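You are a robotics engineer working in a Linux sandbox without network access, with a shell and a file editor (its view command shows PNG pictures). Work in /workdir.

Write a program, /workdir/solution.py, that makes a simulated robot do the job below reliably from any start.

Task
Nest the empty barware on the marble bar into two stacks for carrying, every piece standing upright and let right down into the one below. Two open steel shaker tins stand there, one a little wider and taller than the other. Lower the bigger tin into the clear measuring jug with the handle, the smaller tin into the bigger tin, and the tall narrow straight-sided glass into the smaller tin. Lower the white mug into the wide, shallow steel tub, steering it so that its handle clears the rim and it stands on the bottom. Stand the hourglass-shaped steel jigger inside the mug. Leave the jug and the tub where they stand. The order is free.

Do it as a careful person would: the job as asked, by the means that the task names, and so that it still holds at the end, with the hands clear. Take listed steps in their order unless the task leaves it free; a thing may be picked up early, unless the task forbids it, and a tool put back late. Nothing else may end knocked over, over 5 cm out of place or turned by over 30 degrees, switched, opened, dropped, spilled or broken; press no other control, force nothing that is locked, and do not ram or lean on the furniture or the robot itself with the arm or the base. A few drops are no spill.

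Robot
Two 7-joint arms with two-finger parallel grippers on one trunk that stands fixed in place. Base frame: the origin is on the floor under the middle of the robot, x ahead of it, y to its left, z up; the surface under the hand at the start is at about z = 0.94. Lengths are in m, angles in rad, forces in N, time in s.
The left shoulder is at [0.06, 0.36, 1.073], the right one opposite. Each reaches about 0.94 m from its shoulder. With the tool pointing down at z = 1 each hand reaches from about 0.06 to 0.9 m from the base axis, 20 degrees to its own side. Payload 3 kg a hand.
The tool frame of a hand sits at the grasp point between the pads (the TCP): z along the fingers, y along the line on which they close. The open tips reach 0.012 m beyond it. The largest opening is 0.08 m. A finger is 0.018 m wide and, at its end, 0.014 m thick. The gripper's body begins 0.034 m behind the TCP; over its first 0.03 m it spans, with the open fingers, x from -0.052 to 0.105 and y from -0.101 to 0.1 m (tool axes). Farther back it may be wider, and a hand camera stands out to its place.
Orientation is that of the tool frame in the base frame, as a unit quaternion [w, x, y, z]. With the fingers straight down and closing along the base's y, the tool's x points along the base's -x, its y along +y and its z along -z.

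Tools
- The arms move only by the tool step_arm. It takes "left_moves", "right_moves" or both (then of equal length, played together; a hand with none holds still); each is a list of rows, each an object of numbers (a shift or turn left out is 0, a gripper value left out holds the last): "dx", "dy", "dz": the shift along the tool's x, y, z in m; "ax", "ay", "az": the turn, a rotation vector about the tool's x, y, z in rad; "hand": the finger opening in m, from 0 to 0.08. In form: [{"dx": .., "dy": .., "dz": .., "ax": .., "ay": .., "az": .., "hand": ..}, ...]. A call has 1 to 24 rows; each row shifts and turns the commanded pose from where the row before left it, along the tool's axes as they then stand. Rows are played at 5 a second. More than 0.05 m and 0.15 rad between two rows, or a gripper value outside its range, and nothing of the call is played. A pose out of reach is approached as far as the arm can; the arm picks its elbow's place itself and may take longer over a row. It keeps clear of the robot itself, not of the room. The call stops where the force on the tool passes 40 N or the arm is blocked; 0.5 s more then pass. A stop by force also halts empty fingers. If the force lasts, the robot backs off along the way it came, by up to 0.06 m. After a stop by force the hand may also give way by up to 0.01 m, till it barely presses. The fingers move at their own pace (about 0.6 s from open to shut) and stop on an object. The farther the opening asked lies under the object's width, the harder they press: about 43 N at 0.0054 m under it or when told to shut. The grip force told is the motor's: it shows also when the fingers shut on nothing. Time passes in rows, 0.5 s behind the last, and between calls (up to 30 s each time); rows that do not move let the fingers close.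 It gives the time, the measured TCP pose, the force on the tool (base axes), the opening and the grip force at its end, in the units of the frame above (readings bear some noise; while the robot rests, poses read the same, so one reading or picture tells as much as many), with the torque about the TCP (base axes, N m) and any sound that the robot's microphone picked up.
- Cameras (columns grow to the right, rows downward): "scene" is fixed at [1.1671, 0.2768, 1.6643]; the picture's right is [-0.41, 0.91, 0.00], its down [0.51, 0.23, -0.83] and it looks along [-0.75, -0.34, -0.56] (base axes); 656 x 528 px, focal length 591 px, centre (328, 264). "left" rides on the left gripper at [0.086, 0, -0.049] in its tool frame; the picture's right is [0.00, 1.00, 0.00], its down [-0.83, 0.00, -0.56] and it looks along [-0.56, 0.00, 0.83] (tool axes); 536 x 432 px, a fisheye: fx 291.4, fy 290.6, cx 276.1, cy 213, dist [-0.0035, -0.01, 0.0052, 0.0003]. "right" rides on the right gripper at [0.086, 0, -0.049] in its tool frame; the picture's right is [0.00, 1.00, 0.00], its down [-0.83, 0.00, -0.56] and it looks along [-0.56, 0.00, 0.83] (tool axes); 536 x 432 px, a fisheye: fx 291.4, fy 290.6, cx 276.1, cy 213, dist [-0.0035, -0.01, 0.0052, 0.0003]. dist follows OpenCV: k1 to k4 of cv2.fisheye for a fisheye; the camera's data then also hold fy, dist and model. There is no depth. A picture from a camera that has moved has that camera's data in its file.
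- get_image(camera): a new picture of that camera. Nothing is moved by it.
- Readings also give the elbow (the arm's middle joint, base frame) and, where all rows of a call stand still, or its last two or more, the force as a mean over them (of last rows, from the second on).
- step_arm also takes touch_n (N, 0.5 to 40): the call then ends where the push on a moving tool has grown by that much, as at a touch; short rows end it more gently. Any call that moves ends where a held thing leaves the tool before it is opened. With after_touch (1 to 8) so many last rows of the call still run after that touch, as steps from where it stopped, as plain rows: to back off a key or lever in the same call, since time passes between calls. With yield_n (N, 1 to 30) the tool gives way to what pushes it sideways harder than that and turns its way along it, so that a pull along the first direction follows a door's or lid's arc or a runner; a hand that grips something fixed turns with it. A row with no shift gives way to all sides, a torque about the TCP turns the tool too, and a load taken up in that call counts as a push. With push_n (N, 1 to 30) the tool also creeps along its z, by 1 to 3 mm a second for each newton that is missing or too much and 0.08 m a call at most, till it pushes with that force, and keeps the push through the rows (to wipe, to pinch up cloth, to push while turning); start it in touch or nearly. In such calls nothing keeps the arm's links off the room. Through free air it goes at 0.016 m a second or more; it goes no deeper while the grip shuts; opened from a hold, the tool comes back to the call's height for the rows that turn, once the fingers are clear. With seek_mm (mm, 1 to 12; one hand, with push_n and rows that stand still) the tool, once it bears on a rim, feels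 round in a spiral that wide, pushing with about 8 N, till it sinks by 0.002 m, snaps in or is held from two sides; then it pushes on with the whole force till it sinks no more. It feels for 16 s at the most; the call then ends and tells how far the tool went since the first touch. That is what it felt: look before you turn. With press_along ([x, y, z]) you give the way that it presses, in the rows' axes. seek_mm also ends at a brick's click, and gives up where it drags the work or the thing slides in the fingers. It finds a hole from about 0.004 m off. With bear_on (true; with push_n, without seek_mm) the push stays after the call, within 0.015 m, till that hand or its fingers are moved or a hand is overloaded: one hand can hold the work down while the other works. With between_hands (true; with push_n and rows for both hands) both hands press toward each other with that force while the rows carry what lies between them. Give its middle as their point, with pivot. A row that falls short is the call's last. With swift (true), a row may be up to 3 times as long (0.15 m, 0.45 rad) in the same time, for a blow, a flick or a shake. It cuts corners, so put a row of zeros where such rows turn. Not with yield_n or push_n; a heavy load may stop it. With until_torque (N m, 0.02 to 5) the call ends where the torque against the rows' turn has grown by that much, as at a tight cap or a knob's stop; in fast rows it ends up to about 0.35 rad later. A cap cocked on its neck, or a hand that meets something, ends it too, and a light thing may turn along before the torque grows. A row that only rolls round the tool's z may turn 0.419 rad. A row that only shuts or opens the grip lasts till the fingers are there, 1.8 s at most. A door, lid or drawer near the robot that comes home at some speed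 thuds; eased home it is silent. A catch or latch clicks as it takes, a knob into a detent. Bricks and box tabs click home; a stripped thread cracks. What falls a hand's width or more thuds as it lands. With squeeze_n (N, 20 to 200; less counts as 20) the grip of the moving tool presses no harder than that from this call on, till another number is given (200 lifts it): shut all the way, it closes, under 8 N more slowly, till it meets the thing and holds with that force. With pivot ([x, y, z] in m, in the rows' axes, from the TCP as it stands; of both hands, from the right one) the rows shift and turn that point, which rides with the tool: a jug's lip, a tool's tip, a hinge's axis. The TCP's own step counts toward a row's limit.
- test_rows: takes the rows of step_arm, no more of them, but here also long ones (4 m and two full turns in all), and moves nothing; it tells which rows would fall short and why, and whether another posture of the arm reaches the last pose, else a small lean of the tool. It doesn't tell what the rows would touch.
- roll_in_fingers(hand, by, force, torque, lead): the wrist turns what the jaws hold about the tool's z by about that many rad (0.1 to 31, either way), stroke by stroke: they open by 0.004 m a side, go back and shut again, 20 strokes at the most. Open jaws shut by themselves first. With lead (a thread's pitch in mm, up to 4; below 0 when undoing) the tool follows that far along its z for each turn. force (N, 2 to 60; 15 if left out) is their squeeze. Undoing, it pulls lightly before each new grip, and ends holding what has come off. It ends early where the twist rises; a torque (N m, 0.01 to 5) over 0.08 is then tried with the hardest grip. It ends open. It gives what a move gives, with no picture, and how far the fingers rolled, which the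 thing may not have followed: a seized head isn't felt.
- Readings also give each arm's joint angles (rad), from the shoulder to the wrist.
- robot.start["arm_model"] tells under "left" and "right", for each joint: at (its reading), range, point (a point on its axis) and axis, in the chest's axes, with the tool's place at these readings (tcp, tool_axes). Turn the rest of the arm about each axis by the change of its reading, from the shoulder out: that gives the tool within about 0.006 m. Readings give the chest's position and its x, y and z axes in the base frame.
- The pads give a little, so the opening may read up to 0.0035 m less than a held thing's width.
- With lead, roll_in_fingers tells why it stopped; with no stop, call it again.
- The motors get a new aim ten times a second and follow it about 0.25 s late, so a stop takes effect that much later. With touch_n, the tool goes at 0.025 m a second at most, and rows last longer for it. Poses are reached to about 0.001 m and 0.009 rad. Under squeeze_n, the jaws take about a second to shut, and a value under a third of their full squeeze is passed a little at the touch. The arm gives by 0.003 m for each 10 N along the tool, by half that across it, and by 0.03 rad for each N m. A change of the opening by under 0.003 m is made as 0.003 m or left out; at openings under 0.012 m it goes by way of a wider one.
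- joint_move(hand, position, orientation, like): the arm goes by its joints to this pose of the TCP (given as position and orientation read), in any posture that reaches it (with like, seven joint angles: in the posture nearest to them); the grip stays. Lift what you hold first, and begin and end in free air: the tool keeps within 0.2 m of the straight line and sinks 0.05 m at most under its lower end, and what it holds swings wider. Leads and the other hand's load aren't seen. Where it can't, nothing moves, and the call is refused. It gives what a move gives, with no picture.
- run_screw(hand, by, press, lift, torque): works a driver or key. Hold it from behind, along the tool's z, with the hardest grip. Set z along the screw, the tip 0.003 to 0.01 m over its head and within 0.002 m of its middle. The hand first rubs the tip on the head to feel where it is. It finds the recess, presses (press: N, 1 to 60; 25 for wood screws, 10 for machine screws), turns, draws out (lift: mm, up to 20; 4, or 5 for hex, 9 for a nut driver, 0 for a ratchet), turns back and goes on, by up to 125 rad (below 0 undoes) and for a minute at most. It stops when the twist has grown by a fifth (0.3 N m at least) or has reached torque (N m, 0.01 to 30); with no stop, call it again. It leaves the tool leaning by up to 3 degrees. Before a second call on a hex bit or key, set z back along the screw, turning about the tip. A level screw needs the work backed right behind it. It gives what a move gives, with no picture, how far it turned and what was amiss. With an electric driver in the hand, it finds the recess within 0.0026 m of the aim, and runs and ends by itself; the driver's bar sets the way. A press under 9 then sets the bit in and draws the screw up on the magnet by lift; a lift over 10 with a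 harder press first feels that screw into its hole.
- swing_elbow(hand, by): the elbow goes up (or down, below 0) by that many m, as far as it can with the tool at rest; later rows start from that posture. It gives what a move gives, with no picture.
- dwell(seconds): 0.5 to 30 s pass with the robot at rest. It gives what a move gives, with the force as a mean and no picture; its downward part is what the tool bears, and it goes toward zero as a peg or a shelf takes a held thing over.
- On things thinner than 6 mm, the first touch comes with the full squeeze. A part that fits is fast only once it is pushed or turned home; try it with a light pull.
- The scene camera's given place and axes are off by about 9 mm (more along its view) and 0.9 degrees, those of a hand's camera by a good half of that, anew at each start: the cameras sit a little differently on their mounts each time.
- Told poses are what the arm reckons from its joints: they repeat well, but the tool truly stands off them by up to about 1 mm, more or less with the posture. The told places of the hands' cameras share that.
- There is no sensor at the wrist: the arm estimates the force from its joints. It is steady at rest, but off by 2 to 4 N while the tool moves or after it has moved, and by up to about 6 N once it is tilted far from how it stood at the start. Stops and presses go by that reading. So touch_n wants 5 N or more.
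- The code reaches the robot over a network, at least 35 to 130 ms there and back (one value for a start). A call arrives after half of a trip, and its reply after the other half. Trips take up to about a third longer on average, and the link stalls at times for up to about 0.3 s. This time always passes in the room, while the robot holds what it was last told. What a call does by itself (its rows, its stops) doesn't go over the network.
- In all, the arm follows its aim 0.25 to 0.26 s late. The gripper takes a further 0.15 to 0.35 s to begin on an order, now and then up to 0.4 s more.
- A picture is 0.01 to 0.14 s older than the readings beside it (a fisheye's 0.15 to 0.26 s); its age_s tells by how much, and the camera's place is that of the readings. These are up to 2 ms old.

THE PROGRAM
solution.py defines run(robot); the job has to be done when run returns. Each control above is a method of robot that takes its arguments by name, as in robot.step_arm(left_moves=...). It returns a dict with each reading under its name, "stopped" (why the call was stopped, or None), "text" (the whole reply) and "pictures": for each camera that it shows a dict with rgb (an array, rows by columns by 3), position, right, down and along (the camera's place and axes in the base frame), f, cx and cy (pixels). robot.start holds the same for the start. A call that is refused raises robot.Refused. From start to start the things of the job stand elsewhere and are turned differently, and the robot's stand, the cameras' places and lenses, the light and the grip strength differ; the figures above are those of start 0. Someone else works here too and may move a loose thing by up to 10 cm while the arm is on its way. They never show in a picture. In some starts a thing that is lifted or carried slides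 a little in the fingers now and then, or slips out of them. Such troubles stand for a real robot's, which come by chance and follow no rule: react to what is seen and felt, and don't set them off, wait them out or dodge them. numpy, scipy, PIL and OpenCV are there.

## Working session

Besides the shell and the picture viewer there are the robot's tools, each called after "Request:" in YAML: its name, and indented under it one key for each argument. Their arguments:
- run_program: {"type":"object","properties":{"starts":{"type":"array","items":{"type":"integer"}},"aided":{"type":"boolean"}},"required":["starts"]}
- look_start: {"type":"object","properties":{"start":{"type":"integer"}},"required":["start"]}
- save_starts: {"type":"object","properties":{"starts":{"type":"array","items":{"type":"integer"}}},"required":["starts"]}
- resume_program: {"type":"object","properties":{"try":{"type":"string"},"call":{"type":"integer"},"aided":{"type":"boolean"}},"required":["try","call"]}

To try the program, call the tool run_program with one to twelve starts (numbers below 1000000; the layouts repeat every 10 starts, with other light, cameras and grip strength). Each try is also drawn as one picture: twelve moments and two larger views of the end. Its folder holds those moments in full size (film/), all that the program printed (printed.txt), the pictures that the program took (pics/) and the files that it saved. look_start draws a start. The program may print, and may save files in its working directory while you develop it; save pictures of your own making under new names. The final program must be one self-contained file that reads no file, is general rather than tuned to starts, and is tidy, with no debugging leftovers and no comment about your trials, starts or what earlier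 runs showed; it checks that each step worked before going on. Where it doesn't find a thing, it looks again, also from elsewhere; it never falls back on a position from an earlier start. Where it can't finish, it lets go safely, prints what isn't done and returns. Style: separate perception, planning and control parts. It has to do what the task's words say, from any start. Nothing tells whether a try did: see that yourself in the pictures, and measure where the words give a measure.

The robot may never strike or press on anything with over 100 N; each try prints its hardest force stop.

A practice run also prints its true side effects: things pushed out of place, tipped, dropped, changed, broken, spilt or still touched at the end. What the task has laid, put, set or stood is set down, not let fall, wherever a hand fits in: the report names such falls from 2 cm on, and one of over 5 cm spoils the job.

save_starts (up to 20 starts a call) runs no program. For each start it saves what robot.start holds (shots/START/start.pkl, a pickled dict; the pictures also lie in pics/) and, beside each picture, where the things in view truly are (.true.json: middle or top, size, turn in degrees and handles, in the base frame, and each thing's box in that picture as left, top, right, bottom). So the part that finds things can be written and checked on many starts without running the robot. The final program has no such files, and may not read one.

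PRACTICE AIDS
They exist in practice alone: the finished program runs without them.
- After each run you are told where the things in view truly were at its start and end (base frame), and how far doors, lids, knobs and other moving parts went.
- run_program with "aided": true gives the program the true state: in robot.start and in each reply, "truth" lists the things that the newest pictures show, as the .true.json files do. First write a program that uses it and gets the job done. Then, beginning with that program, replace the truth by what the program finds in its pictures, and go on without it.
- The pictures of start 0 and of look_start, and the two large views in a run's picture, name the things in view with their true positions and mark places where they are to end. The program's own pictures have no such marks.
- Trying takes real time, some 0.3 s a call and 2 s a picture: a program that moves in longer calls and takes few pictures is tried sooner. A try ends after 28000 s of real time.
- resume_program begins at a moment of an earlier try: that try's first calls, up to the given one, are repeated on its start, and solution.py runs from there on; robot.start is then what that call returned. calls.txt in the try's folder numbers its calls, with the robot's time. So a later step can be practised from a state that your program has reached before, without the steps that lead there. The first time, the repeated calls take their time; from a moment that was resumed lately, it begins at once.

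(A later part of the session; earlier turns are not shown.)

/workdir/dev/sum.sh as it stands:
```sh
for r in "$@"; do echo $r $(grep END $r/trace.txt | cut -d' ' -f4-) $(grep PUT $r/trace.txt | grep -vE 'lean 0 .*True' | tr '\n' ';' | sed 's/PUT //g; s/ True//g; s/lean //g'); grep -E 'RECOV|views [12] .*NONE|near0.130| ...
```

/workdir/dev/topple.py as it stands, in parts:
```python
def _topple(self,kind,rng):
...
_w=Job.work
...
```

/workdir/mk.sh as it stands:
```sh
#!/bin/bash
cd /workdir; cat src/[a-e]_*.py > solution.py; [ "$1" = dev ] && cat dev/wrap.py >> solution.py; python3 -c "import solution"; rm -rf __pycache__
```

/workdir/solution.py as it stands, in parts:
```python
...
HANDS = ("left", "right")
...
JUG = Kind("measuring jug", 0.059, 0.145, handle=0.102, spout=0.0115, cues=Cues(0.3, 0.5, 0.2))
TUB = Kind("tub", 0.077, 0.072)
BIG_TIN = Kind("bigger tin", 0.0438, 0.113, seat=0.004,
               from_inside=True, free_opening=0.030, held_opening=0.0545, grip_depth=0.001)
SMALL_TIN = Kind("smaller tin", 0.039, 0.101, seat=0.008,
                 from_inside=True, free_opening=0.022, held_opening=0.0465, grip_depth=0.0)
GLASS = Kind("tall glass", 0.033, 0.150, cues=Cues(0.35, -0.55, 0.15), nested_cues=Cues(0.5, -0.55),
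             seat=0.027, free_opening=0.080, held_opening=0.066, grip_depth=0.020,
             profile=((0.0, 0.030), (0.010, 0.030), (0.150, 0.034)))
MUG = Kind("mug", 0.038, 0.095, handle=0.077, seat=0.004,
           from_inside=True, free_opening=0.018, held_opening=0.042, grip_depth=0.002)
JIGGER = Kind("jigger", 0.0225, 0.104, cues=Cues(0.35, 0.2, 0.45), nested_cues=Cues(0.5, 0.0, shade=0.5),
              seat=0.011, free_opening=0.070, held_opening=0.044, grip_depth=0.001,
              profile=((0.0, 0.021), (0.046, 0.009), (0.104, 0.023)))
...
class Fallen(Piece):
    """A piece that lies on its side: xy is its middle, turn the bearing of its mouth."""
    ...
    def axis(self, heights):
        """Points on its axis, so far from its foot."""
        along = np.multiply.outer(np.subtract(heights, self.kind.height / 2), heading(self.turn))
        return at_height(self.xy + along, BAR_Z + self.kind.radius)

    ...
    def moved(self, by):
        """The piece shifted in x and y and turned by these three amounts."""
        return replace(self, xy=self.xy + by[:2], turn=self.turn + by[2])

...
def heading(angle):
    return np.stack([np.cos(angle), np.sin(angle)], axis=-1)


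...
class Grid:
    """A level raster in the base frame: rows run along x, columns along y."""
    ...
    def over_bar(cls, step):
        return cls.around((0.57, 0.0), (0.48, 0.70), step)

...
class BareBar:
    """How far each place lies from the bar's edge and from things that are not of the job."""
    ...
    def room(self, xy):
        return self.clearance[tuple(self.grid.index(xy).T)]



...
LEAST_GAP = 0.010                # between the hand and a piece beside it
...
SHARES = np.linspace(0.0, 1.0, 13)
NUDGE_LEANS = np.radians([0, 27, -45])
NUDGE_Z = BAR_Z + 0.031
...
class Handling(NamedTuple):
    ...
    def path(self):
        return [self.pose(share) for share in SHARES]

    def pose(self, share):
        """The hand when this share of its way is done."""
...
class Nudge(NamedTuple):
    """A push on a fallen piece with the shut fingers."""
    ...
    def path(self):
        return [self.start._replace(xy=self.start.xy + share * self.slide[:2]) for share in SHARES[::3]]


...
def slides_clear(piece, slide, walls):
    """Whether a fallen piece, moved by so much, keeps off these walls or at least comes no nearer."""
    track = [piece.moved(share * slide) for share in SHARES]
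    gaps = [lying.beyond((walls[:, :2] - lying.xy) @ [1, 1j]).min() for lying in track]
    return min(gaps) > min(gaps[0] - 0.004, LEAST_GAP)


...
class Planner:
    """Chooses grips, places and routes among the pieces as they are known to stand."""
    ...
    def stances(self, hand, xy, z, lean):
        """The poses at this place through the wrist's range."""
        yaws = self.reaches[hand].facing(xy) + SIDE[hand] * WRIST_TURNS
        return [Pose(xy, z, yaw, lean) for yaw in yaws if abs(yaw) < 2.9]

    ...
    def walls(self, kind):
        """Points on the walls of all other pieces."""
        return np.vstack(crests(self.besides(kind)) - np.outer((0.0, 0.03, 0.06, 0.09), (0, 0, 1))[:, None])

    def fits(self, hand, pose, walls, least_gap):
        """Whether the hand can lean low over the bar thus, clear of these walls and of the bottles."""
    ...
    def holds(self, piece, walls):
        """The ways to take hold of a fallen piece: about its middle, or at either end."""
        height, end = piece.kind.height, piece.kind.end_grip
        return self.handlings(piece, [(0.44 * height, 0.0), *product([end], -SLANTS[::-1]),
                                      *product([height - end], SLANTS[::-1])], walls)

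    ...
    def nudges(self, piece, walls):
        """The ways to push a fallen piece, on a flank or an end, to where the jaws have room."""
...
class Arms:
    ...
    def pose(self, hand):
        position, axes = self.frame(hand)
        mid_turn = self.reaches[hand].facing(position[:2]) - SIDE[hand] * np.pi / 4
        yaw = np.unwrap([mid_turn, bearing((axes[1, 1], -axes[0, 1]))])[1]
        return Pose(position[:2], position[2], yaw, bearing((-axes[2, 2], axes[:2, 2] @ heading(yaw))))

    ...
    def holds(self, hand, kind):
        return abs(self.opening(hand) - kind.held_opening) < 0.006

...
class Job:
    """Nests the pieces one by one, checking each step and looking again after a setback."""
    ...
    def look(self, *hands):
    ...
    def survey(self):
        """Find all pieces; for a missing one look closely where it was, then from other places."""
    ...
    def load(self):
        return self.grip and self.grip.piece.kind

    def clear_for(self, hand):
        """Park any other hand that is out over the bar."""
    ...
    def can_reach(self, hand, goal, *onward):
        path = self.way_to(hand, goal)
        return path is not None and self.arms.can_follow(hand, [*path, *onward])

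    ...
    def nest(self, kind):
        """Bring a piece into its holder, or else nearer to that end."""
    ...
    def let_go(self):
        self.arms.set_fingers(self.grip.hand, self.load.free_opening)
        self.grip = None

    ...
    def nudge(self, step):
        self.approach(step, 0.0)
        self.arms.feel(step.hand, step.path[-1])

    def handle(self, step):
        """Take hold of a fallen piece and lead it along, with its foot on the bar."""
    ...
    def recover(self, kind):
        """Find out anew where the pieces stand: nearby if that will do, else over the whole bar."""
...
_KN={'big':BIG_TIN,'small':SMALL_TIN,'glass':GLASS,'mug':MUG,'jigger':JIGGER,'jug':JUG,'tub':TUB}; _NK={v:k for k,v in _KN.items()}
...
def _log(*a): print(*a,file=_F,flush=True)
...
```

Request:
run_program:
  starts: [107,109,39,42,70,71,72,73,74,75,76,77]
  aided: true

```text
start 107: the program ran to its end; ended at 256 s after 148 calls; force stops 0; side effects: none; picture: runs/021_start107/film.png
truly, at the start (base frame, m): extra large spare shaker tin middle [0.384, 0.38, 0.997], turned -103.0 degrees; measuring jug middle [0.463, -0.002, 1.012], turned 146.0 degrees; shaker tin middle [0.649, 0.074, 0.99], turned -2.0 degrees; tall spoon glass middle [0.365, 0.169, 1.015], turned -20.0 degrees; mug middle [0.395, -0.33, 0.987], turned 58.0 degrees; steel ice tub middle [0.78, -0.179, 0.976], turned 29.0 degrees; steel jigger middle [0.63, -0.055, 0.992], turned 78.0 degrees
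truly, at the end (base frame, m): extra large spare shaker tin middle [0.475, -0.01, 1.001], turned -146.0 degrees; measuring jug middle [0.463, -0.002, 1.012], turned 146.0 degrees; shaker tin middle [0.475, -0.011, 0.999], turned -18.0 degrees; tall spoon glass middle [0.475, -0.01, 1.043], turned -30.0 degrees; mug middle [0.78, -0.181, 0.991], turned 69.0 degrees; steel ice tub middle [0.78, -0.179, 0.976], turned 29.0 degrees; steel jigger middle [0.774, -0.199, 1.003], turned 63.0 degrees; coaster middle [0.49, -0.53, 0.943], turned -78.0 degrees
truly, parts that move: white flip lid turns from 0 (shut) to 165 (open) degrees: -0 at the start, -0 to -0 on the way, -0 at the end
Both stacks are nested.

start 109: the program ran to its end; ended at 282 s after 150 calls; force stops 0; side effects: none; picture: runs/021_start109/film.png
truly, at the start (base frame, m): extra large spare shaker tin middle [0.484, 0.147, 0.997], turned 108.0 degrees; measuring jug middle [0.424, -0.214, 1.012], turned 64.0 degrees; shaker tin middle [0.66, -0.182, 0.99], turned 88.0 degrees; tall spoon glass middle [0.579, 0.361, 1.015], turned 68.0 degrees; mug middle [0.422, -0.415, 0.987], turned -130.0 degrees; steel ice tub middle [0.836, -0.419, 0.976], turned -37.0 degrees; steel jigger middle [0.786, 0.019, 0.992], turned 160.0 degrees; steel ice tongs middle [0.667, -0.485, 0.951], turned -82.0 degrees; coaster middle [0.54, -0.58, 0.943], turned -78.0 degrees
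truly, at the end (base frame, m): extra large spare shaker tin middle [0.418, -0.227, 1.001], turned 78.0 degrees; measuring jug middle [0.424, -0.214, 1.012], turned 64.0 degrees; shaker tin middle [0.417, -0.228, 0.999], turned 93.0 degrees; tall spoon glass middle [0.418, -0.228, 1.043], turned 10.0 degrees; mug middle [0.839, -0.42, 0.991], turned 172.0 degrees; steel ice tub middle [0.836, -0.419, 0.976], turned -37.0 degrees; steel jigger middle [0.857, -0.42, 1.003], turned 127.0 degrees; coaster middle [0.54, -0.58, 0.943], turned -78.0 degrees
truly, parts that move: white flip lid turns from 0 (shut) to 165 (open) degrees: -0 at the start, -0 to -0 on the way, -0 at the end; coaster drawer slides from 0 (shut) to 330 (open) mm: 0 at the start, 0 to 0 on the way, 0 at the end
Both stacks are nested.

start 39: the program ran to its end; ended at 260 s after 150 calls; force stops 0; side effects: none; picture: runs/021_start39/film.png
truly, at the start (base frame, m): extra large spare shaker tin middle [0.484, 0.147, 0.997], turned 109.0 degrees; measuring jug middle [0.424, -0.214, 1.012], turned 64.0 degrees; shaker tin middle [0.66, -0.182, 0.99], turned 88.0 degrees; tall spoon glass middle [0.579, 0.361, 1.015], turned 68.0 degrees; mug middle [0.422, -0.415, 0.987], turned -130.0 degrees; steel ice tub middle [0.836, -0.419, 0.976], turned -37.0 degrees; steel jigger middle [0.786, 0.019, 0.992], turned 160.0 degrees; steel ice tongs middle [0.668, -0.485, 0.951], turned -82.0 degrees; coaster middle [0.54, -0.58, 0.943], turned -78.0 degrees
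truly, at the end (base frame, m): extra large spare shaker tin middle [0.416, -0.228, 1.001], turned 79.0 degrees; measuring jug middle [0.424, -0.214, 1.012], turned 64.0 degrees; shaker tin middle [0.416, -0.227, 0.999], turned 92.0 degrees; tall spoon glass middle [0.417, -0.227, 1.043], turned 10.0 degrees; mug middle [0.839, -0.419, 0.991], turned 172.0 degrees; steel ice tub middle [0.836, -0.419, 0.976], turned -37.0 degrees; steel jigger middle [0.858, -0.415, 1.003], turned 127.0 degrees; coaster middle [0.54, -0.58, 0.943], turned -78.0 degrees
truly, parts that move: white flip lid turns from 0 (shut) to 165 (open) degrees: -0 at the start, -0 to -0 on the way, -0 at the end; coaster drawer slides from 0 (shut) to 330 (open) mm: 0 at the start, 0 to 0 on the way, 0 at the end; linen drawer slides from 0 (shut) to 330 (open) mm: 0 at the start, 0 to 0 on the way, 0 at the end
Both stacks are nested.

start 42: the program ran to its end; ended at 259 s after 147 calls; force stops 0; side effects: none; picture: runs/021_start42/film.png
truly, at the start (base frame, m): extra large spare shaker tin middle [0.505, -0.014, 0.997], turned -160.0 degrees; measuring jug middle [0.351, 0.039, 1.012], turned -89.0 degrees; shaker tin middle [0.642, 0.289, 0.99], turned -106.0 degrees; tall spoon glass middle [0.47, 0.275, 1.015], turned -142.0 degrees; mug middle [0.399, -0.205, 0.987], turned 58.0 degrees; steel ice tub middle [0.623, -0.216, 0.976], turned -174.0 degrees; steel jigger middle [0.656, -0.078, 0.992], turned -97.0 degrees
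truly, at the end (base frame, m): extra large spare shaker tin middle [0.35, 0.053, 1.001], turned -128.0 degrees; measuring jug middle [0.351, 0.039, 1.012], turned -89.0 degrees; shaker tin middle [0.35, 0.054, 0.999], turned -145.0 degrees; tall spoon glass middle [0.35, 0.054, 1.043], turned -177.0 degrees; mug middle [0.621, -0.218, 0.991], turned 49.0 degrees; steel ice tub middle [0.623, -0.216, 0.976], turned -174.0 degrees; steel jigger middle [0.607, -0.232, 1.003], turned -110.0 degrees; coaster middle [0.49, -0.43, 0.943], turned -78.0 degrees
truly, parts that move: white flip lid turns from 0 (shut) to 165 (open) degrees: -0 at the start, -0 to -0 on the way, -0 at the end
Both stacks are nested.

start 70: the program ran to its end; ended at 249 s after 146 calls; force stops 0; side effects: none; picture: runs/021_start70/film.png
truly, at the start (base frame, m): extra large spare shaker tin middle [0.418, 0.056, 0.997], turned 62.0 degrees; measuring jug middle [0.378, -0.126, 1.012], turned -173.0 degrees; shaker tin middle [0.735, -0.045, 0.99], turned -38.0 degrees; tall spoon glass middle [0.363, 0.288, 1.015], turned 15.0 degrees; mug middle [0.416, -0.283, 0.987], turned 54.0 degrees; steel ice tub middle [0.638, -0.282, 0.976], turned 166.0 degrees; steel jigger middle [0.658, 0.1, 0.992], turned -35.0 degrees
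truly, at the end (base frame, m): extra large spare shaker tin middle [0.391, -0.124, 1.001], turned 63.0 degrees; measuring jug middle [0.378, -0.126, 1.012], turned -173.0 degrees; shaker tin middle [0.391, -0.124, 0.999], turned -28.0 degrees; tall spoon glass middle [0.391, -0.124, 1.043], turned -27.0 degrees; mug middle [0.634, -0.287, 0.991], turned 6.0 degrees; steel ice tub middle [0.638, -0.282, 0.976], turned 166.0 degrees; steel jigger middle [0.616, -0.292, 1.003], turned -68.0 degrees; coaster middle [0.44, -0.58, 0.943], turned -78.0 degrees
truly, parts that move: white flip lid turns from 0 (shut) to 165 (open) degrees: -0 at the start, -0 to -0 on the way, -0 at the end
Both stacks are nested.

start 71: the program ran to its end; ended at 289 s after 161 calls; force stops 0; side effects: none; picture: runs/021_start71/film.png
truly, at the start (base frame, m): extra large spare shaker tin middle [0.232, 0.043, 0.997], turned 122.0 degrees; measuring jug middle [0.435, -0.072, 1.012], turned -101.0 degrees; shaker tin middle [0.617, 0.177, 0.99], turned -84.0 degrees; tall spoon glass middle [0.408, 0.422, 1.015], turned -160.0 degrees; mug middle [0.244, -0.377, 0.987], turned 35.0 degrees; steel ice tub middle [0.634, -0.158, 0.976], turned 148.0 degrees; steel jigger middle [0.513, 0.135, 0.992], turned -139.0 degrees; steel pourer middle [0.877, 0.103, 1.257], turned -88.0 degrees; steel ice tongs middle [0.56, -0.401, 0.951], turned -82.0 degrees; white flip lid middle [0.883, -0.047, 1.123], turned to -0.0 degrees (shut 0.0, open 165.0); steel screw cap middle [0.868, 0.008, 1.104], turned -90.0 degrees; gin bottle middle [0.877, 0.103, 1.087], turned -88.0 degrees
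truly, at the end (base frame, m): extra large spare shaker tin middle [0.439, -0.056, 1.001], turned 125.0 degrees; measuring jug middle [0.435, -0.072, 1.012], turned -101.0 degrees; shaker tin middle [0.438, -0.055, 0.999], turned -117.0 degrees; tall spoon glass middle [0.438, -0.055, 1.043], turned 143.0 degrees; mug middle [0.633, -0.159, 0.991], turned 63.0 degrees; steel ice tub middle [0.634, -0.158, 0.976], turned 148.0 degrees; steel jigger middle [0.623, -0.176, 1.003], turned -153.0 degrees; coaster middle [0.39, -0.53, 0.943], turned -78.0 degrees; bar spoon middle [0.514, 0.518, 0.945], turned -86.0 degrees
truly, parts that move: white flip lid turns from 0 (shut) to 165 (open) degrees: -0 at the start, -0 to -0 on the way, -0 at the end
bigger tin: the bigger tin is not seen where it was; looking again
Both stacks are nested.

start 72: the program ran to its end; ended at 254 s after 147 calls; force stops 0; side effects: none; picture: runs/021_start72/film.png
truly, at the start (base frame, m): extra large spare shaker tin middle [0.505, -0.014, 0.997], turned -160.0 degrees; measuring jug middle [0.351, 0.039, 1.012], turned -89.0 degrees; shaker tin middle [0.642, 0.289, 0.99], turned -106.0 degrees; tall spoon glass middle [0.47, 0.275, 1.015], turned -142.0 degrees; mug middle [0.399, -0.205, 0.987], turned 58.0 degrees; steel ice tub middle [0.623, -0.216, 0.976], turned -174.0 degrees; steel jigger middle [0.656, -0.078, 0.992], turned -97.0 degrees
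truly, at the end (base frame, m): extra large spare shaker tin middle [0.349, 0.054, 1.001], turned -128.0 degrees; measuring jug middle [0.351, 0.039, 1.012], turned -89.0 degrees; shaker tin middle [0.349, 0.054, 0.999], turned -146.0 degrees; tall spoon glass middle [0.349, 0.054, 1.043], turned -178.0 degrees; mug middle [0.62, -0.219, 0.991], turned 49.0 degrees; steel ice tub middle [0.623, -0.216, 0.976], turned -174.0 degrees; steel jigger middle [0.606, -0.232, 1.003], turned -110.0 degrees; coaster middle [0.49, -0.43, 0.943], turned -78.0 degrees
truly, parts that move: white flip lid turns from 0 (shut) to 165 (open) degrees: -0 at the start, -0 to -0 on the way, -0 at the end
Both stacks are nested.

start 73: the program ran to its end; ended at 303 s after 171 calls; force stops 0; side effects: none; picture: runs/021_start73/film.png
truly, at the start (base frame, m): extra large spare shaker tin middle [0.533, 0.157, 0.997], turned -84.0 degrees; measuring jug middle [0.507, -0.098, 1.012], turned -20.0 degrees; shaker tin middle [0.719, 0.262, 0.99], turned 84.0 degrees; tall spoon glass middle [0.366, 0.135, 1.015], turned 84.0 degrees; mug middle [0.325, -0.276, 0.987], turned 180.0 degrees; steel ice tub middle [0.717, -0.272, 0.976], turned 6.0 degrees; steel jigger middle [0.779, 0.106, 0.992], turned 70.0 degrees
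truly, at the end (base frame, m): extra large spare shaker tin middle [0.491, -0.092, 1.001], turned -108.0 degrees; measuring jug middle [0.507, -0.098, 1.012], turned -20.0 degrees; shaker tin middle [0.492, -0.091, 0.999], turned 47.0 degrees; tall spoon glass middle [0.491, -0.092, 1.043], turned 73.0 degrees; mug middle [0.719, -0.272, 0.991], turned 170.0 degrees; steel ice tub middle [0.717, -0.272, 0.976], turned 6.0 degrees; steel jigger middle [0.737, -0.283, 1.003], turned 32.0 degrees; coaster middle [0.49, -0.53, 0.943], turned -78.0 degrees
truly, parts that move: white flip lid turns from 0 (shut) to 165 (open) degrees: -0 at the start, -0 to -0 on the way, -0 at the end; coaster drawer slides from 0 (shut) to 330 (open) mm: 0 at the start, 0 to 0 on the way, 0 at the end
Both stacks are nested.

start 74: the program ran to its end; ended at 279 s after 159 calls; force stops 0; side effects: none; picture: runs/021_start74/film.png
truly, at the start (base frame, m): extra large spare shaker tin middle [0.309, 0.047, 0.997], turned -24.0 degrees; measuring jug middle [0.406, -0.193, 1.012], turned -96.0 degrees; shaker tin middle [0.685, -0.108, 0.99], turned 97.0 degrees; tall spoon glass middle [0.266, 0.211, 1.015], turned -148.0 degrees; mug middle [0.242, -0.288, 0.987], turned 19.0 degrees; steel ice tub middle [0.593, -0.278, 0.976], turned 1.0 degrees; steel jigger middle [0.577, -0.139, 0.992], turned -75.0 degrees; steel ice tongs middle [0.559, -0.522, 0.951], turned -82.0 degrees
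truly, at the end (base frame, m): extra large spare shaker tin middle [0.409, -0.178, 1.001], turned -34.0 degrees; measuring jug middle [0.406, -0.193, 1.012], turned -96.0 degrees; shaker tin middle [0.409, -0.177, 0.999], turned 102.0 degrees; tall spoon glass middle [0.409, -0.177, 1.043], turned -170.0 degrees; mug middle [0.591, -0.281, 0.991], turned 20.0 degrees; steel ice tub middle [0.593, -0.278, 0.976], turned 1.0 degrees; steel jigger middle [0.575, -0.286, 1.003], turned -120.0 degrees; coaster middle [0.39, -0.53, 0.943], turned -78.0 degrees; bar spoon middle [0.515, 0.518, 0.945], turned -86.0 degrees; steel ice tongs middle [0.559, -0.522, 0.951], turned -82.0 degrees
truly, parts that move: white flip lid turns from 0 (shut) to 165 (open) degrees: -0 at the start, -0 to -0 on the way, -0 at the end
bigger tin: the bigger tin is not seen where it was; looking again
Both stacks are nested.

start 75: the program ran to its end; ended at 257 s after 146 calls; force stops 0; side effects: none; picture: runs/021_start75/film.png
truly, at the start (base frame, m): extra large spare shaker tin middle [0.339, 0.169, 0.997], turned 157.0 degrees; measuring jug middle [0.401, -0.134, 1.012], turned -26.0 degrees; shaker tin middle [0.653, -0.02, 0.99], turned 86.0 degrees; tall spoon glass middle [0.388, 0.304, 1.015], turned -108.0 degrees; mug middle [0.424, -0.309, 0.987], turned 129.0 degrees; steel ice tub middle [0.675, -0.326, 0.976], turned 173.0 degrees; steel jigger middle [0.677, -0.133, 0.992], turned -84.0 degrees
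truly, at the end (base frame, m): extra large spare shaker tin middle [0.388, -0.127, 1.001], turned 130.0 degrees; measuring jug middle [0.401, -0.134, 1.012], turned -26.0 degrees; shaker tin middle [0.389, -0.127, 0.999], turned 90.0 degrees; tall spoon glass middle [0.389, -0.127, 1.043], turned -154.0 degrees; mug middle [0.675, -0.328, 0.991], turned 126.0 degrees; steel ice tub middle [0.675, -0.326, 0.976], turned 173.0 degrees; steel jigger middle [0.683, -0.344, 1.003], turned -102.0 degrees; coaster middle [0.44, -0.68, 0.943], turned -78.0 degrees
truly, parts that move: white flip lid turns from 0 (shut) to 165 (open) degrees: -0 at the start, -0 to -0 on the way, -0 at the end; kitchen scale tare button slides from 0 (shut) to 2 (open) mm: -0 at the start, -0 to -0 on the way, -0 at the end; coaster drawer slides from 0 (shut) to 330 (open) mm: 0 at the start, 0 to 0 on the way, 0 at the end
Both stacks are nested.

start 76: the program ran to its end; ended at 283 s after 174 calls; force stops 0; side effects: none; picture: runs/021_start76/film.png
truly, at the start (base frame, m): extra large spare shaker tin middle [0.386, 0.397, 0.997], turned -121.0 degrees; measuring jug middle [0.306, 0.099, 1.012], turned 135.0 degrees; shaker tin middle [0.578, 0.243, 0.99], turned -107.0 degrees; tall spoon glass middle [0.401, 0.277, 1.015], turned -105.0 degrees; mug middle [0.284, -0.224, 0.987], turned -82.0 degrees; steel ice tub middle [0.642, -0.154, 0.976], turned 162.0 degrees; steel jigger middle [0.599, 0.036, 0.992], turned 175.0 degrees; bar spoon middle [0.515, 0.518, 0.945], turned -86.0 degrees
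truly, at the end (base frame, m): extra large spare shaker tin middle [0.316, 0.092, 1.001], turned -170.0 degrees; measuring jug middle [0.306, 0.099, 1.012], turned 135.0 degrees; shaker tin middle [0.317, 0.091, 0.999], turned -131.0 degrees; tall spoon glass middle [0.317, 0.092, 1.043], turned -141.0 degrees; mug middle [0.642, -0.152, 0.991], turned -97.0 degrees; steel ice tub middle [0.642, -0.154, 0.976], turned 162.0 degrees; steel jigger middle [0.641, -0.135, 1.003], turned 160.0 degrees; coaster middle [0.39, -0.53, 0.943], turned -78.0 degrees; bar spoon middle [0.515, 0.518, 0.945], turned -86.0 degrees
truly, parts that move: white flip lid turns from 0 (shut) to 165 (open) degrees: -0 at the start, -0 to -0 on the way, -0 at the end
bigger tin: the bigger tin is not seen where it was; looking again
tall glass: stopped in row 5 (left hand): the held thing left the tool; the commanded pose is now the measured one; looking again
Both stacks are nested.

start 77: the program ran to its end; ended at 278 s after 165 calls; force stops 0; side effects: none; picture: runs/021_start77/film.png
truly, at the start (base frame, m): extra large spare shaker tin middle [0.384, 0.38, 0.997], turned -103.0 degrees; measuring jug middle [0.463, -0.002, 1.012], turned 146.0 degrees; shaker tin middle [0.649, 0.074, 0.99], turned -2.0 degrees; tall spoon glass middle [0.365, 0.169, 1.015], turned -20.0 degrees; mug middle [0.395, -0.33, 0.987], turned 58.0 degrees; steel ice tub middle [0.78, -0.179, 0.976], turned 29.0 degrees; steel jigger middle [0.63, -0.055, 0.992], turned 78.0 degrees
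truly, at the end (base frame, m): extra large spare shaker tin middle [0.476, -0.01, 1.001], turned -148.0 degrees; measuring jug middle [0.463, -0.002, 1.012], turned 146.0 degrees; shaker tin middle [0.476, -0.009, 0.999], turned -18.0 degrees; tall spoon glass middle [0.476, -0.009, 1.043], turned -28.0 degrees; mug middle [0.779, -0.181, 0.991], turned 70.0 degrees; steel ice tub middle [0.78, -0.179, 0.976], turned 29.0 degrees; steel jigger middle [0.772, -0.198, 1.003], turned 62.0 degrees; coaster middle [0.49, -0.53, 0.943], turned -78.0 degrees
truly, parts that move: white flip lid turns from 0 (shut) to 165 (open) degrees: -0 at the start, -0 to -0 on the way, -0 at the end
tall glass: stopped in row 6 (left hand): the held thing left the tool; the commanded pose is now the measured one; looking again
Both stacks are nested.
```

```bash
cd /workdir && bash dev/sum.sh runs/021_*; grep -h SEE runs/021_*/trace.txt | awk '{split($9,a,"/"); k=$2" "$3; if(!(k in m)||a[1]<m[k])m[k]=a[1]; if(a[2]>s[k])s[k]=a[2]; if($NF>e[k])e[k]=$NF; n[k]++} END{for(k in m)print k,n[k],"min",m[k],"rival",s[k],"maxerr",e[k]}' | sort; grep -h 'test ' runs/021_*/trace.txt | cut -c1-200 | head; grep -B3 -A25 'held thing left' runs/021_start77/trace.txt | cut -c1-220 | head -50
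```

```text
runs/021_start107 sim 256 lowest elbow 1.277 {'step_arm': 495, 'dwell': 86, 'get_image': 219, 'test_rows': 55} jigger right 10 yaw 28 -> 13;
runs/021_start109 sim 282 lowest elbow 1.233 {'step_arm': 522, 'dwell': 76, 'get_image': 226, 'test_rows': 63} mug right 18 yaw 54 -> -4;jigger right 18 yaw 28 -> -4;
runs/021_start39 sim 260 lowest elbow 1.230 {'step_arm': 532, 'dwell': 80, 'get_image': 235, 'test_rows': 61} mug right 18 yaw 54 -> -4;jigger right 18 yaw 28 -> -4;
runs/021_start42 sim 259 lowest elbow 1.338 {'step_arm': 483, 'dwell': 77, 'get_image': 222, 'test_rows': 68}
runs/021_start70 sim 249 lowest elbow 1.244 {'step_arm': 518, 'dwell': 94, 'get_image': 232, 'test_rows': 58}
runs/021_start71 sim 289 lowest elbow 1.251 {'step_arm': 593, 'dwell': 104, 'get_image': 221, 'test_rows': 64} mug right -10 yaw -9 -> 19;
   SEE near0.030 big views 1 pic 18 score 0.09/0.15 [0.2351 0.0371] NONE err 61.8
RECOVER the bigger tin is not seen where it was
   SEE near0.130 big views 2 pic 20 score 0.65/0.24 [0.2679 0.0899] ok err 0.9
runs/021_start72 sim 254 lowest elbow 1.337 {'step_arm': 478, 'dwell': 83, 'get_image': 218, 'test_rows': 56}
runs/021_start73 sim 303 lowest elbow 1.282 {'step_arm': 634, 'dwell': 94, 'get_image': 243, 'test_rows': 65} jigger left 10 yaw -19 -> -25 False;
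runs/021_start74 sim 279 lowest elbow 1.260 {'step_arm': 644, 'dwell': 113, 'get_image': 250, 'test_rows': 65} mug right -10 yaw 7 -> 9;
   SEE near0.030 big views 1 pic 18 score 0.17/0.13 [0.3281 0.0586] NONE err 72.8
RECOVER the bigger tin is not seen where it was
   SEE near0.130 big views 2 pic 20 score 0.63/0.20 [ 0.3685 -0.0021] ok err 1.8
runs/021_start75 sim 257 lowest elbow 1.318 {'step_arm': 546, 'dwell': 88, 'get_image': 242, 'test_rows': 66}
runs/021_start76 sim 283 lowest elbow 1.283 {'step_arm': 564, 'dwell': 114, 'get_image': 241, 'test_rows': 65}
   SEE near0.030 big views 1 pic 18 score 0.10/0.18 [0.3837 0.4043] NONE err 99.2
RECOVER the bigger tin is not seen where it was
   SEE near0.130 big views 2 pic 20 score 0.72/0.26 [0.2888 0.379 ] ok err 1.3
RECOVER stopped in row 5 (left hand): the held thing left the tool; the commanded pose is now the measured one
   SEE near0.130 glass views 2 pic 39 score 0.67/0.18 [0.4014 0.2764] ok err 1.9
runs/021_start77 sim 278 lowest elbow 1.263 {'step_arm': 568, 'dwell': 100, 'get_image': 262, 'test_rows': 59}
RECOVER stopped in row 6 (left hand): the held thing left the tool; the commanded pose is now the measured one
   SEE near0.130 glass views 2 pic 36 score 0.59/0.23 [0.3683 0.1728] ok err 1.3
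bar big 12 min 0.50 rival 0.25 maxerr 1.5
bar glass 12 min 0.44 rival 0.25 maxerr 2.0
bar jigger 12 min 0.46 rival 0.29 maxerr 2.0
bar jug 12 min 0.45 rival 0.27 maxerr 1.7
bar mug 12 min 0.67 rival 0.45 maxerr 2.0
bar small 12 min 0.59 rival 0.25 maxerr 1.6
bar tub 12 min 0.62 rival 0.38 maxerr 2.9
near0.015 jigger 1 min 0.51 rival 0.23 maxerr 1.0
near0.015N big 12 min 0.51 rival 0.30 maxerr 2.8
near0.015N glass 12 min 0.52 rival 0.21 maxerr 2.9
near0.015N jigger 12 min 0.63 rival 0.38 maxerr 2.6
near0.015N mug 12 min 0.74 rival 0.37 maxerr 2.1
near0.015N small 12 min 0.63 rival 0.42 maxerr 2.7
near0.030 big 15 min 0.09 rival 0.28 maxerr 99.2
near0.030 glass 14 min 0.55 rival 0.22 maxerr 2.1
near0.030 jigger 13 min 0.45 rival 0.25 maxerr 3.1
near0.030 mug 12 min 0.53 rival 0.35 maxerr 2.2
near0.030 small 12 min 0.68 rival 0.30 maxerr 2.2
near0.030L jug 12 min 0.44 rival 0.29 maxerr 1.7
near0.030L tub 12 min 0.49 rival 0.42 maxerr 2.3
near0.030NL big 24 min 0.50 rival 0.44 maxerr 2.0
near0.030NL mug 12 min 0.67 rival 0.52 maxerr 2.2
near0.130 big 3 min 0.63 rival 0.26 maxerr 1.8
near0.130 glass 2 min 0.59 rival 0.23 maxerr 1.9
 229.4 l work/nest/pick_up/descend/lower 7 [0.3664, 0.1691, 1.0704] w 0.08 F [-0.5, 1.9, 1.4] elb 1.38 rt 5  
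 231.4 l work/nest/pick_up/set_fingers 5 [0.3663, 0.1689, 1.0706] w 0.0658 F [-1.1, 1.9, 1.1] elb 1.38 rt 5  
PUT glass left lean 0 yaw -32 -> -42 True
 233.3 l work/nest/put_down/travel 18 [0.3676, 0.1691, 1.1837] w 0.0 F [-0.4, 3.2, -0.8] elb 1.37 rt 6 held glass off [-0.6  3.9] dz -113.7 tilt 0 stopped in row 6 (left hand): the held thing left the tool; the commanded
RECOVER stopped in row 6 (left hand): the held thing left the tool; the commanded pose is now the measured one
 235.9 l work/recover/search_nearby/let_go/set_fingers 5 [0.3674, 0.1692, 1.1841] w 0.08 F [-1.5, 2.4, 0.1] elb 1.37 rt 7 held glass off [-0.4  3.8] dz -114.1 tilt 0 
 237.5 l recover/search_nearby/inspect/travel 5 [0.28, 0.1413, 1.2095] w 0.08 F [0.1, 1.2, 1.5] elb 1.35 rt 5  
 240.6 l recover/search_nearby/inspect/travel 6 [0.3531, 0.26, 1.2097] w 0.08 F [-2.9, 0.1, 1.3] elb 1.35 rt 5  
   SEE near0.130 glass views 2 pic 36 score 0.59/0.23 [0.3683 0.1728] ok err 1.3
 243.9 l work/nest/pick_up/set_fingers 5 [0.353, 0.2599, 1.2099] w 0.08 F [-3.1, 0.3, 1.5] elb 1.35 rt 3  
 245.7 l work/nest/pick_up/travel 6 [0.3691, 0.1729, 1.1262] w 0.08 F [-0.6, 2.2, 1.4] elb 1.38 rt 3  
   SEE near0.030 glass views 1 pic 37 score 0.58/0.15 [0.3687 0.1729] ok err 1.7
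 247.8 l work/nest/pick_up/descend/lower 1 [0.3691, 0.1729, 1.1256] w 0.08 F [-0.7, 1.6, 1.8] elb 1.38 rt 1  
 250.7 l work/nest/pick_up/descend/lower 7 [0.3691, 0.1729, 1.0696] w 0.08 F [-1.0, 2.3, 1.9] elb 1.38 rt 6  
 252.5 l work/nest/pick_up/set_fingers 5 [0.369, 0.1726, 1.0698] w 0.0652 F [-1.4, 2.0, 1.8] elb 1.38 rt 5  
PUT glass left lean 0 yaw -31 -> -42 True
 256.8 l work/nest/put_down/travel 18 [0.4775, -0.0097, 1.2353] w 0.0652 F [-2.1, 1.7, -3.5] elb 1.39 rt 14 held glass off [-2.5  0.7] dz 0.7 tilt 1 
   SEE near0.030NL big views 1 pic 38 score 0.63/0.32 [ 0.4763 -0.0097] ok err 0.4
 259.1 l work/nest/put_down/lower 1 [0.4765, -0.0095, 1.2352] w 0.0652 F [-1.8, 1.5, -3.6] elb 1.39 rt 3 held glass off [-1.5  1.5] dz 0.8 tilt 0 
 265.7 l work/nest/put_down/lower 18 [0.4766, -0.01, 1.0972] w 0.065 F [-0.1, 1.4, 0.3] elb 1.39 rt 24 held glass off [-0.6  1. ] dz 0.8 tilt 0 stopped in row 18 (left hand): the force on the tool changed by as much as w
 267.5 l work/nest/put_down/let_go/set_fingers 5 [0.4769, -0.0094, 1.0971] w 0.08 F [-0.3, 1.8, 2.2] elb 1.39 rt 5 held glass off [-0.9  0.4] dz 0.9 tilt 0 
 269.5 l put_down/check_left/inspect/travel 7 [0.3848, -0.0223, 1.2103] w 0.08 F [-1.1, 2.7, 0.9] elb 1.40 rt 5  
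 272.6 l put_down/check_left/inspect/travel 6 [0.4785, 0.0823, 1.2099] w 0.08 F [-1.3, 0.4, 0.8] elb 1.40 rt 4  
   SEE near0.015N glass views 2 pic 40 score 0.61/0.19 [ 0.4772 -0.0091] ok err 1.2
 278.1 l withdraw/clear_for 17 [0.2988, 0.6207, 1.2981] w 0.08 F [1.1, 1.4, 0.9] elb 1.37 rt 8  
END real 1035 sim 278 lowest elbow 1.263 {'step_arm': 568, 'dwell': 100, 'get_image': 262, 'test_rows': 59}
```

```bash
cd /workdir && cat > dev/wedge.py <<'EOF'

def _wedge(self,rng):
    P=self.planner; kind=JIGGER; piece=self.pieces[kind]; walls=P.walls(kind); holds=P.holds(piece,walls)
    for _ in range(3000):
        st=self.pieces[JUG if rng.random()<0.5 else TUB]; a=rng.uniform(-np.pi,np.pi); d=st.kind.radius+rng.uniform(0.028,0.055)
        turn=a+rng.choice([-1,1])*np.pi/2; swing=(turn-piece.turn+np.pi)%(2*np.pi)-np.pi
        end=Fallen(kind,st.xy+d*heading(a),turn=piece.turn+swing); A=end.moved((*(0.09*heading(a)),0))
        slide=np.append(A.xy-piece.xy,swing); push=np.append(-0.09*heading(a),0)
        if end.xy[0]>0.68 or P.bar.room(A.xy)<0.07 or not slides_clear(piece,slide,walls) or not slides_clear(A,push,walls) or P.holds(end,walls): continue
        o=next((h._replace(slide=slide) for h in holds if all(P.fits(h.hand,h._replace(slide=slide).pose(s),walls,LEAST_GAP) for s in SHARES)),None)
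        if o is None: continue
        xy=A.axis(0.046)[:2]+0.02*heading(a)
        n=next((n for hand in HANDS for lean in NUDGE_LEANS for p in P.stances(hand,xy+0.008*heading(a),NUDGE_Z,lean) for n in [Nudge(A,hand,p,push*0.098/0.09)] if all(P.fits(hand,q,walls,0.008) for q in n.path)),None)
        if n is None or not next(P.nudges(end,walls),None): continue
        if not(self.can_reach(o.hand,*o.path) and self.can_reach(n.hand,*n.path)): continue
        self.handle(o); self.pieces[kind]=A; self.nudge(n); self.pieces[kind]=end; self.clear_for(None); self.look(n.hand)
        _log('WEDGED',np.round(end.xy,3),_NK[st.kind],_T['jigger']); return
    _log('NO WEDGE')
def _work(self):
    rng=np.random.default_rng(int(os.getcwd().split('start')[-1]))
    self.survey(); self.attempts.update({BIG_TIN:10,SMALL_TIN:10,GLASS:10})
    for k in (MUG,JIGGER):
        for _ in range(2):
            try: self.nest(k) if k.from_inside else _topple(self,k,rng); break
            except Setback as e:
                _log('SETBACK',e)
                if 'not seen' in str(e): self.recover(k)
                else:
                    if self.grip: self.let_go()
                    break
    self.survey()
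    if isinstance(self.pieces.get(JIGGER),Fallen):
        try: _wedge(self,rng)
        except Setback as e: _log('SETBACK',e)
        self.survey()
    _w(self)
Job.work=_work
_nu=Job.nudge
def _n(self,s): _log('NUDGE',s.hand,np.round(s.start.xy,3),np.degrees([s.start.yaw,s.start.lean]).round(),s.slide.round(3)); return _nu(self,s)
Job.nudge=_n
EOF
sed -i 's/LEFT|SETBACK/LEFT|SETBACK|WEDGE|NUDGE/' dev/sum.sh
./mk.sh dev; cat dev/topple.py dev/wedge.py >> solution.py
cat > dev/t_wedge.py <<'EOF'
import sys,pickle,numpy as np,time
sys.path.insert(0,'/workdir'); sys.dont_write_bytecode=True
import solution as S
st=pickle.load(open('/workdir/shots/0/start.pkl','rb'))
class R: start=st
for name,(P,cl) in pickle.load(open('stock.pkl','rb')).items():
    J=S.Job(R); J.pieces={S._KN[m]:(S.Fallen if f else S.Piece)(S._KN[m],xy,n,t) for m,(f,xy,n,t) in P.items()}
    if not P['jigger'][0]: continue
    B=S.BareBar.__new__(S.BareBar); B.grid=S.Grid.over_bar(0.004); B.clearance=cl; B.far_edge=0.95
    J.planner=S.Planner(J.arms.reaches,J.pieces,B); J.can_reach=lambda *a:True; J.handle=J.nudge=J.clear_for=J.look=lambda *a:None
    S._T['jigger']=0; t=time.time(); S._wedge(J,np.random.default_rng(1)); print(name,round(time.time()-t))
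EOF
cd dev; timeout 500 python3 t_wedge.py
```

```text
NO WEDGE
39 9
WEDGED [ 0.618 -0.162] tub 0
60 0
WEDGED [ 0.614 -0.036] tub 0
61 0
WEDGED [0.465 0.044] jug 0
62 2
WEDGED [ 0.563 -0.007] jug 0
63 0
WEDGED [ 0.572 -0.157] tub 0
64 0
WEDGED [ 0.653 -0.205] tub 0
65 0
WEDGED [ 0.538 -0.121] tub 0
66 0
NO WEDGE
68 10
WEDGED [ 0.525 -0.266] jug 0
69 3
```

```bash
cd /workdir && sed -i 's/self.attempts.update({BIG_TIN:10,SMALL_TIN:10,GLASS:10})/self.attempts.update({GLASS:10})/; s/for k in (MUG,JIGGER):/for k in (BIG_TIN,SMALL_TIN,MUG,JIGGER):/' dev/wedge.py && ./mk.sh dev; cat dev/topple.py dev/wedge.py >> solution.py; python3 -B -c "import solution"
```

```text
(no output)
```

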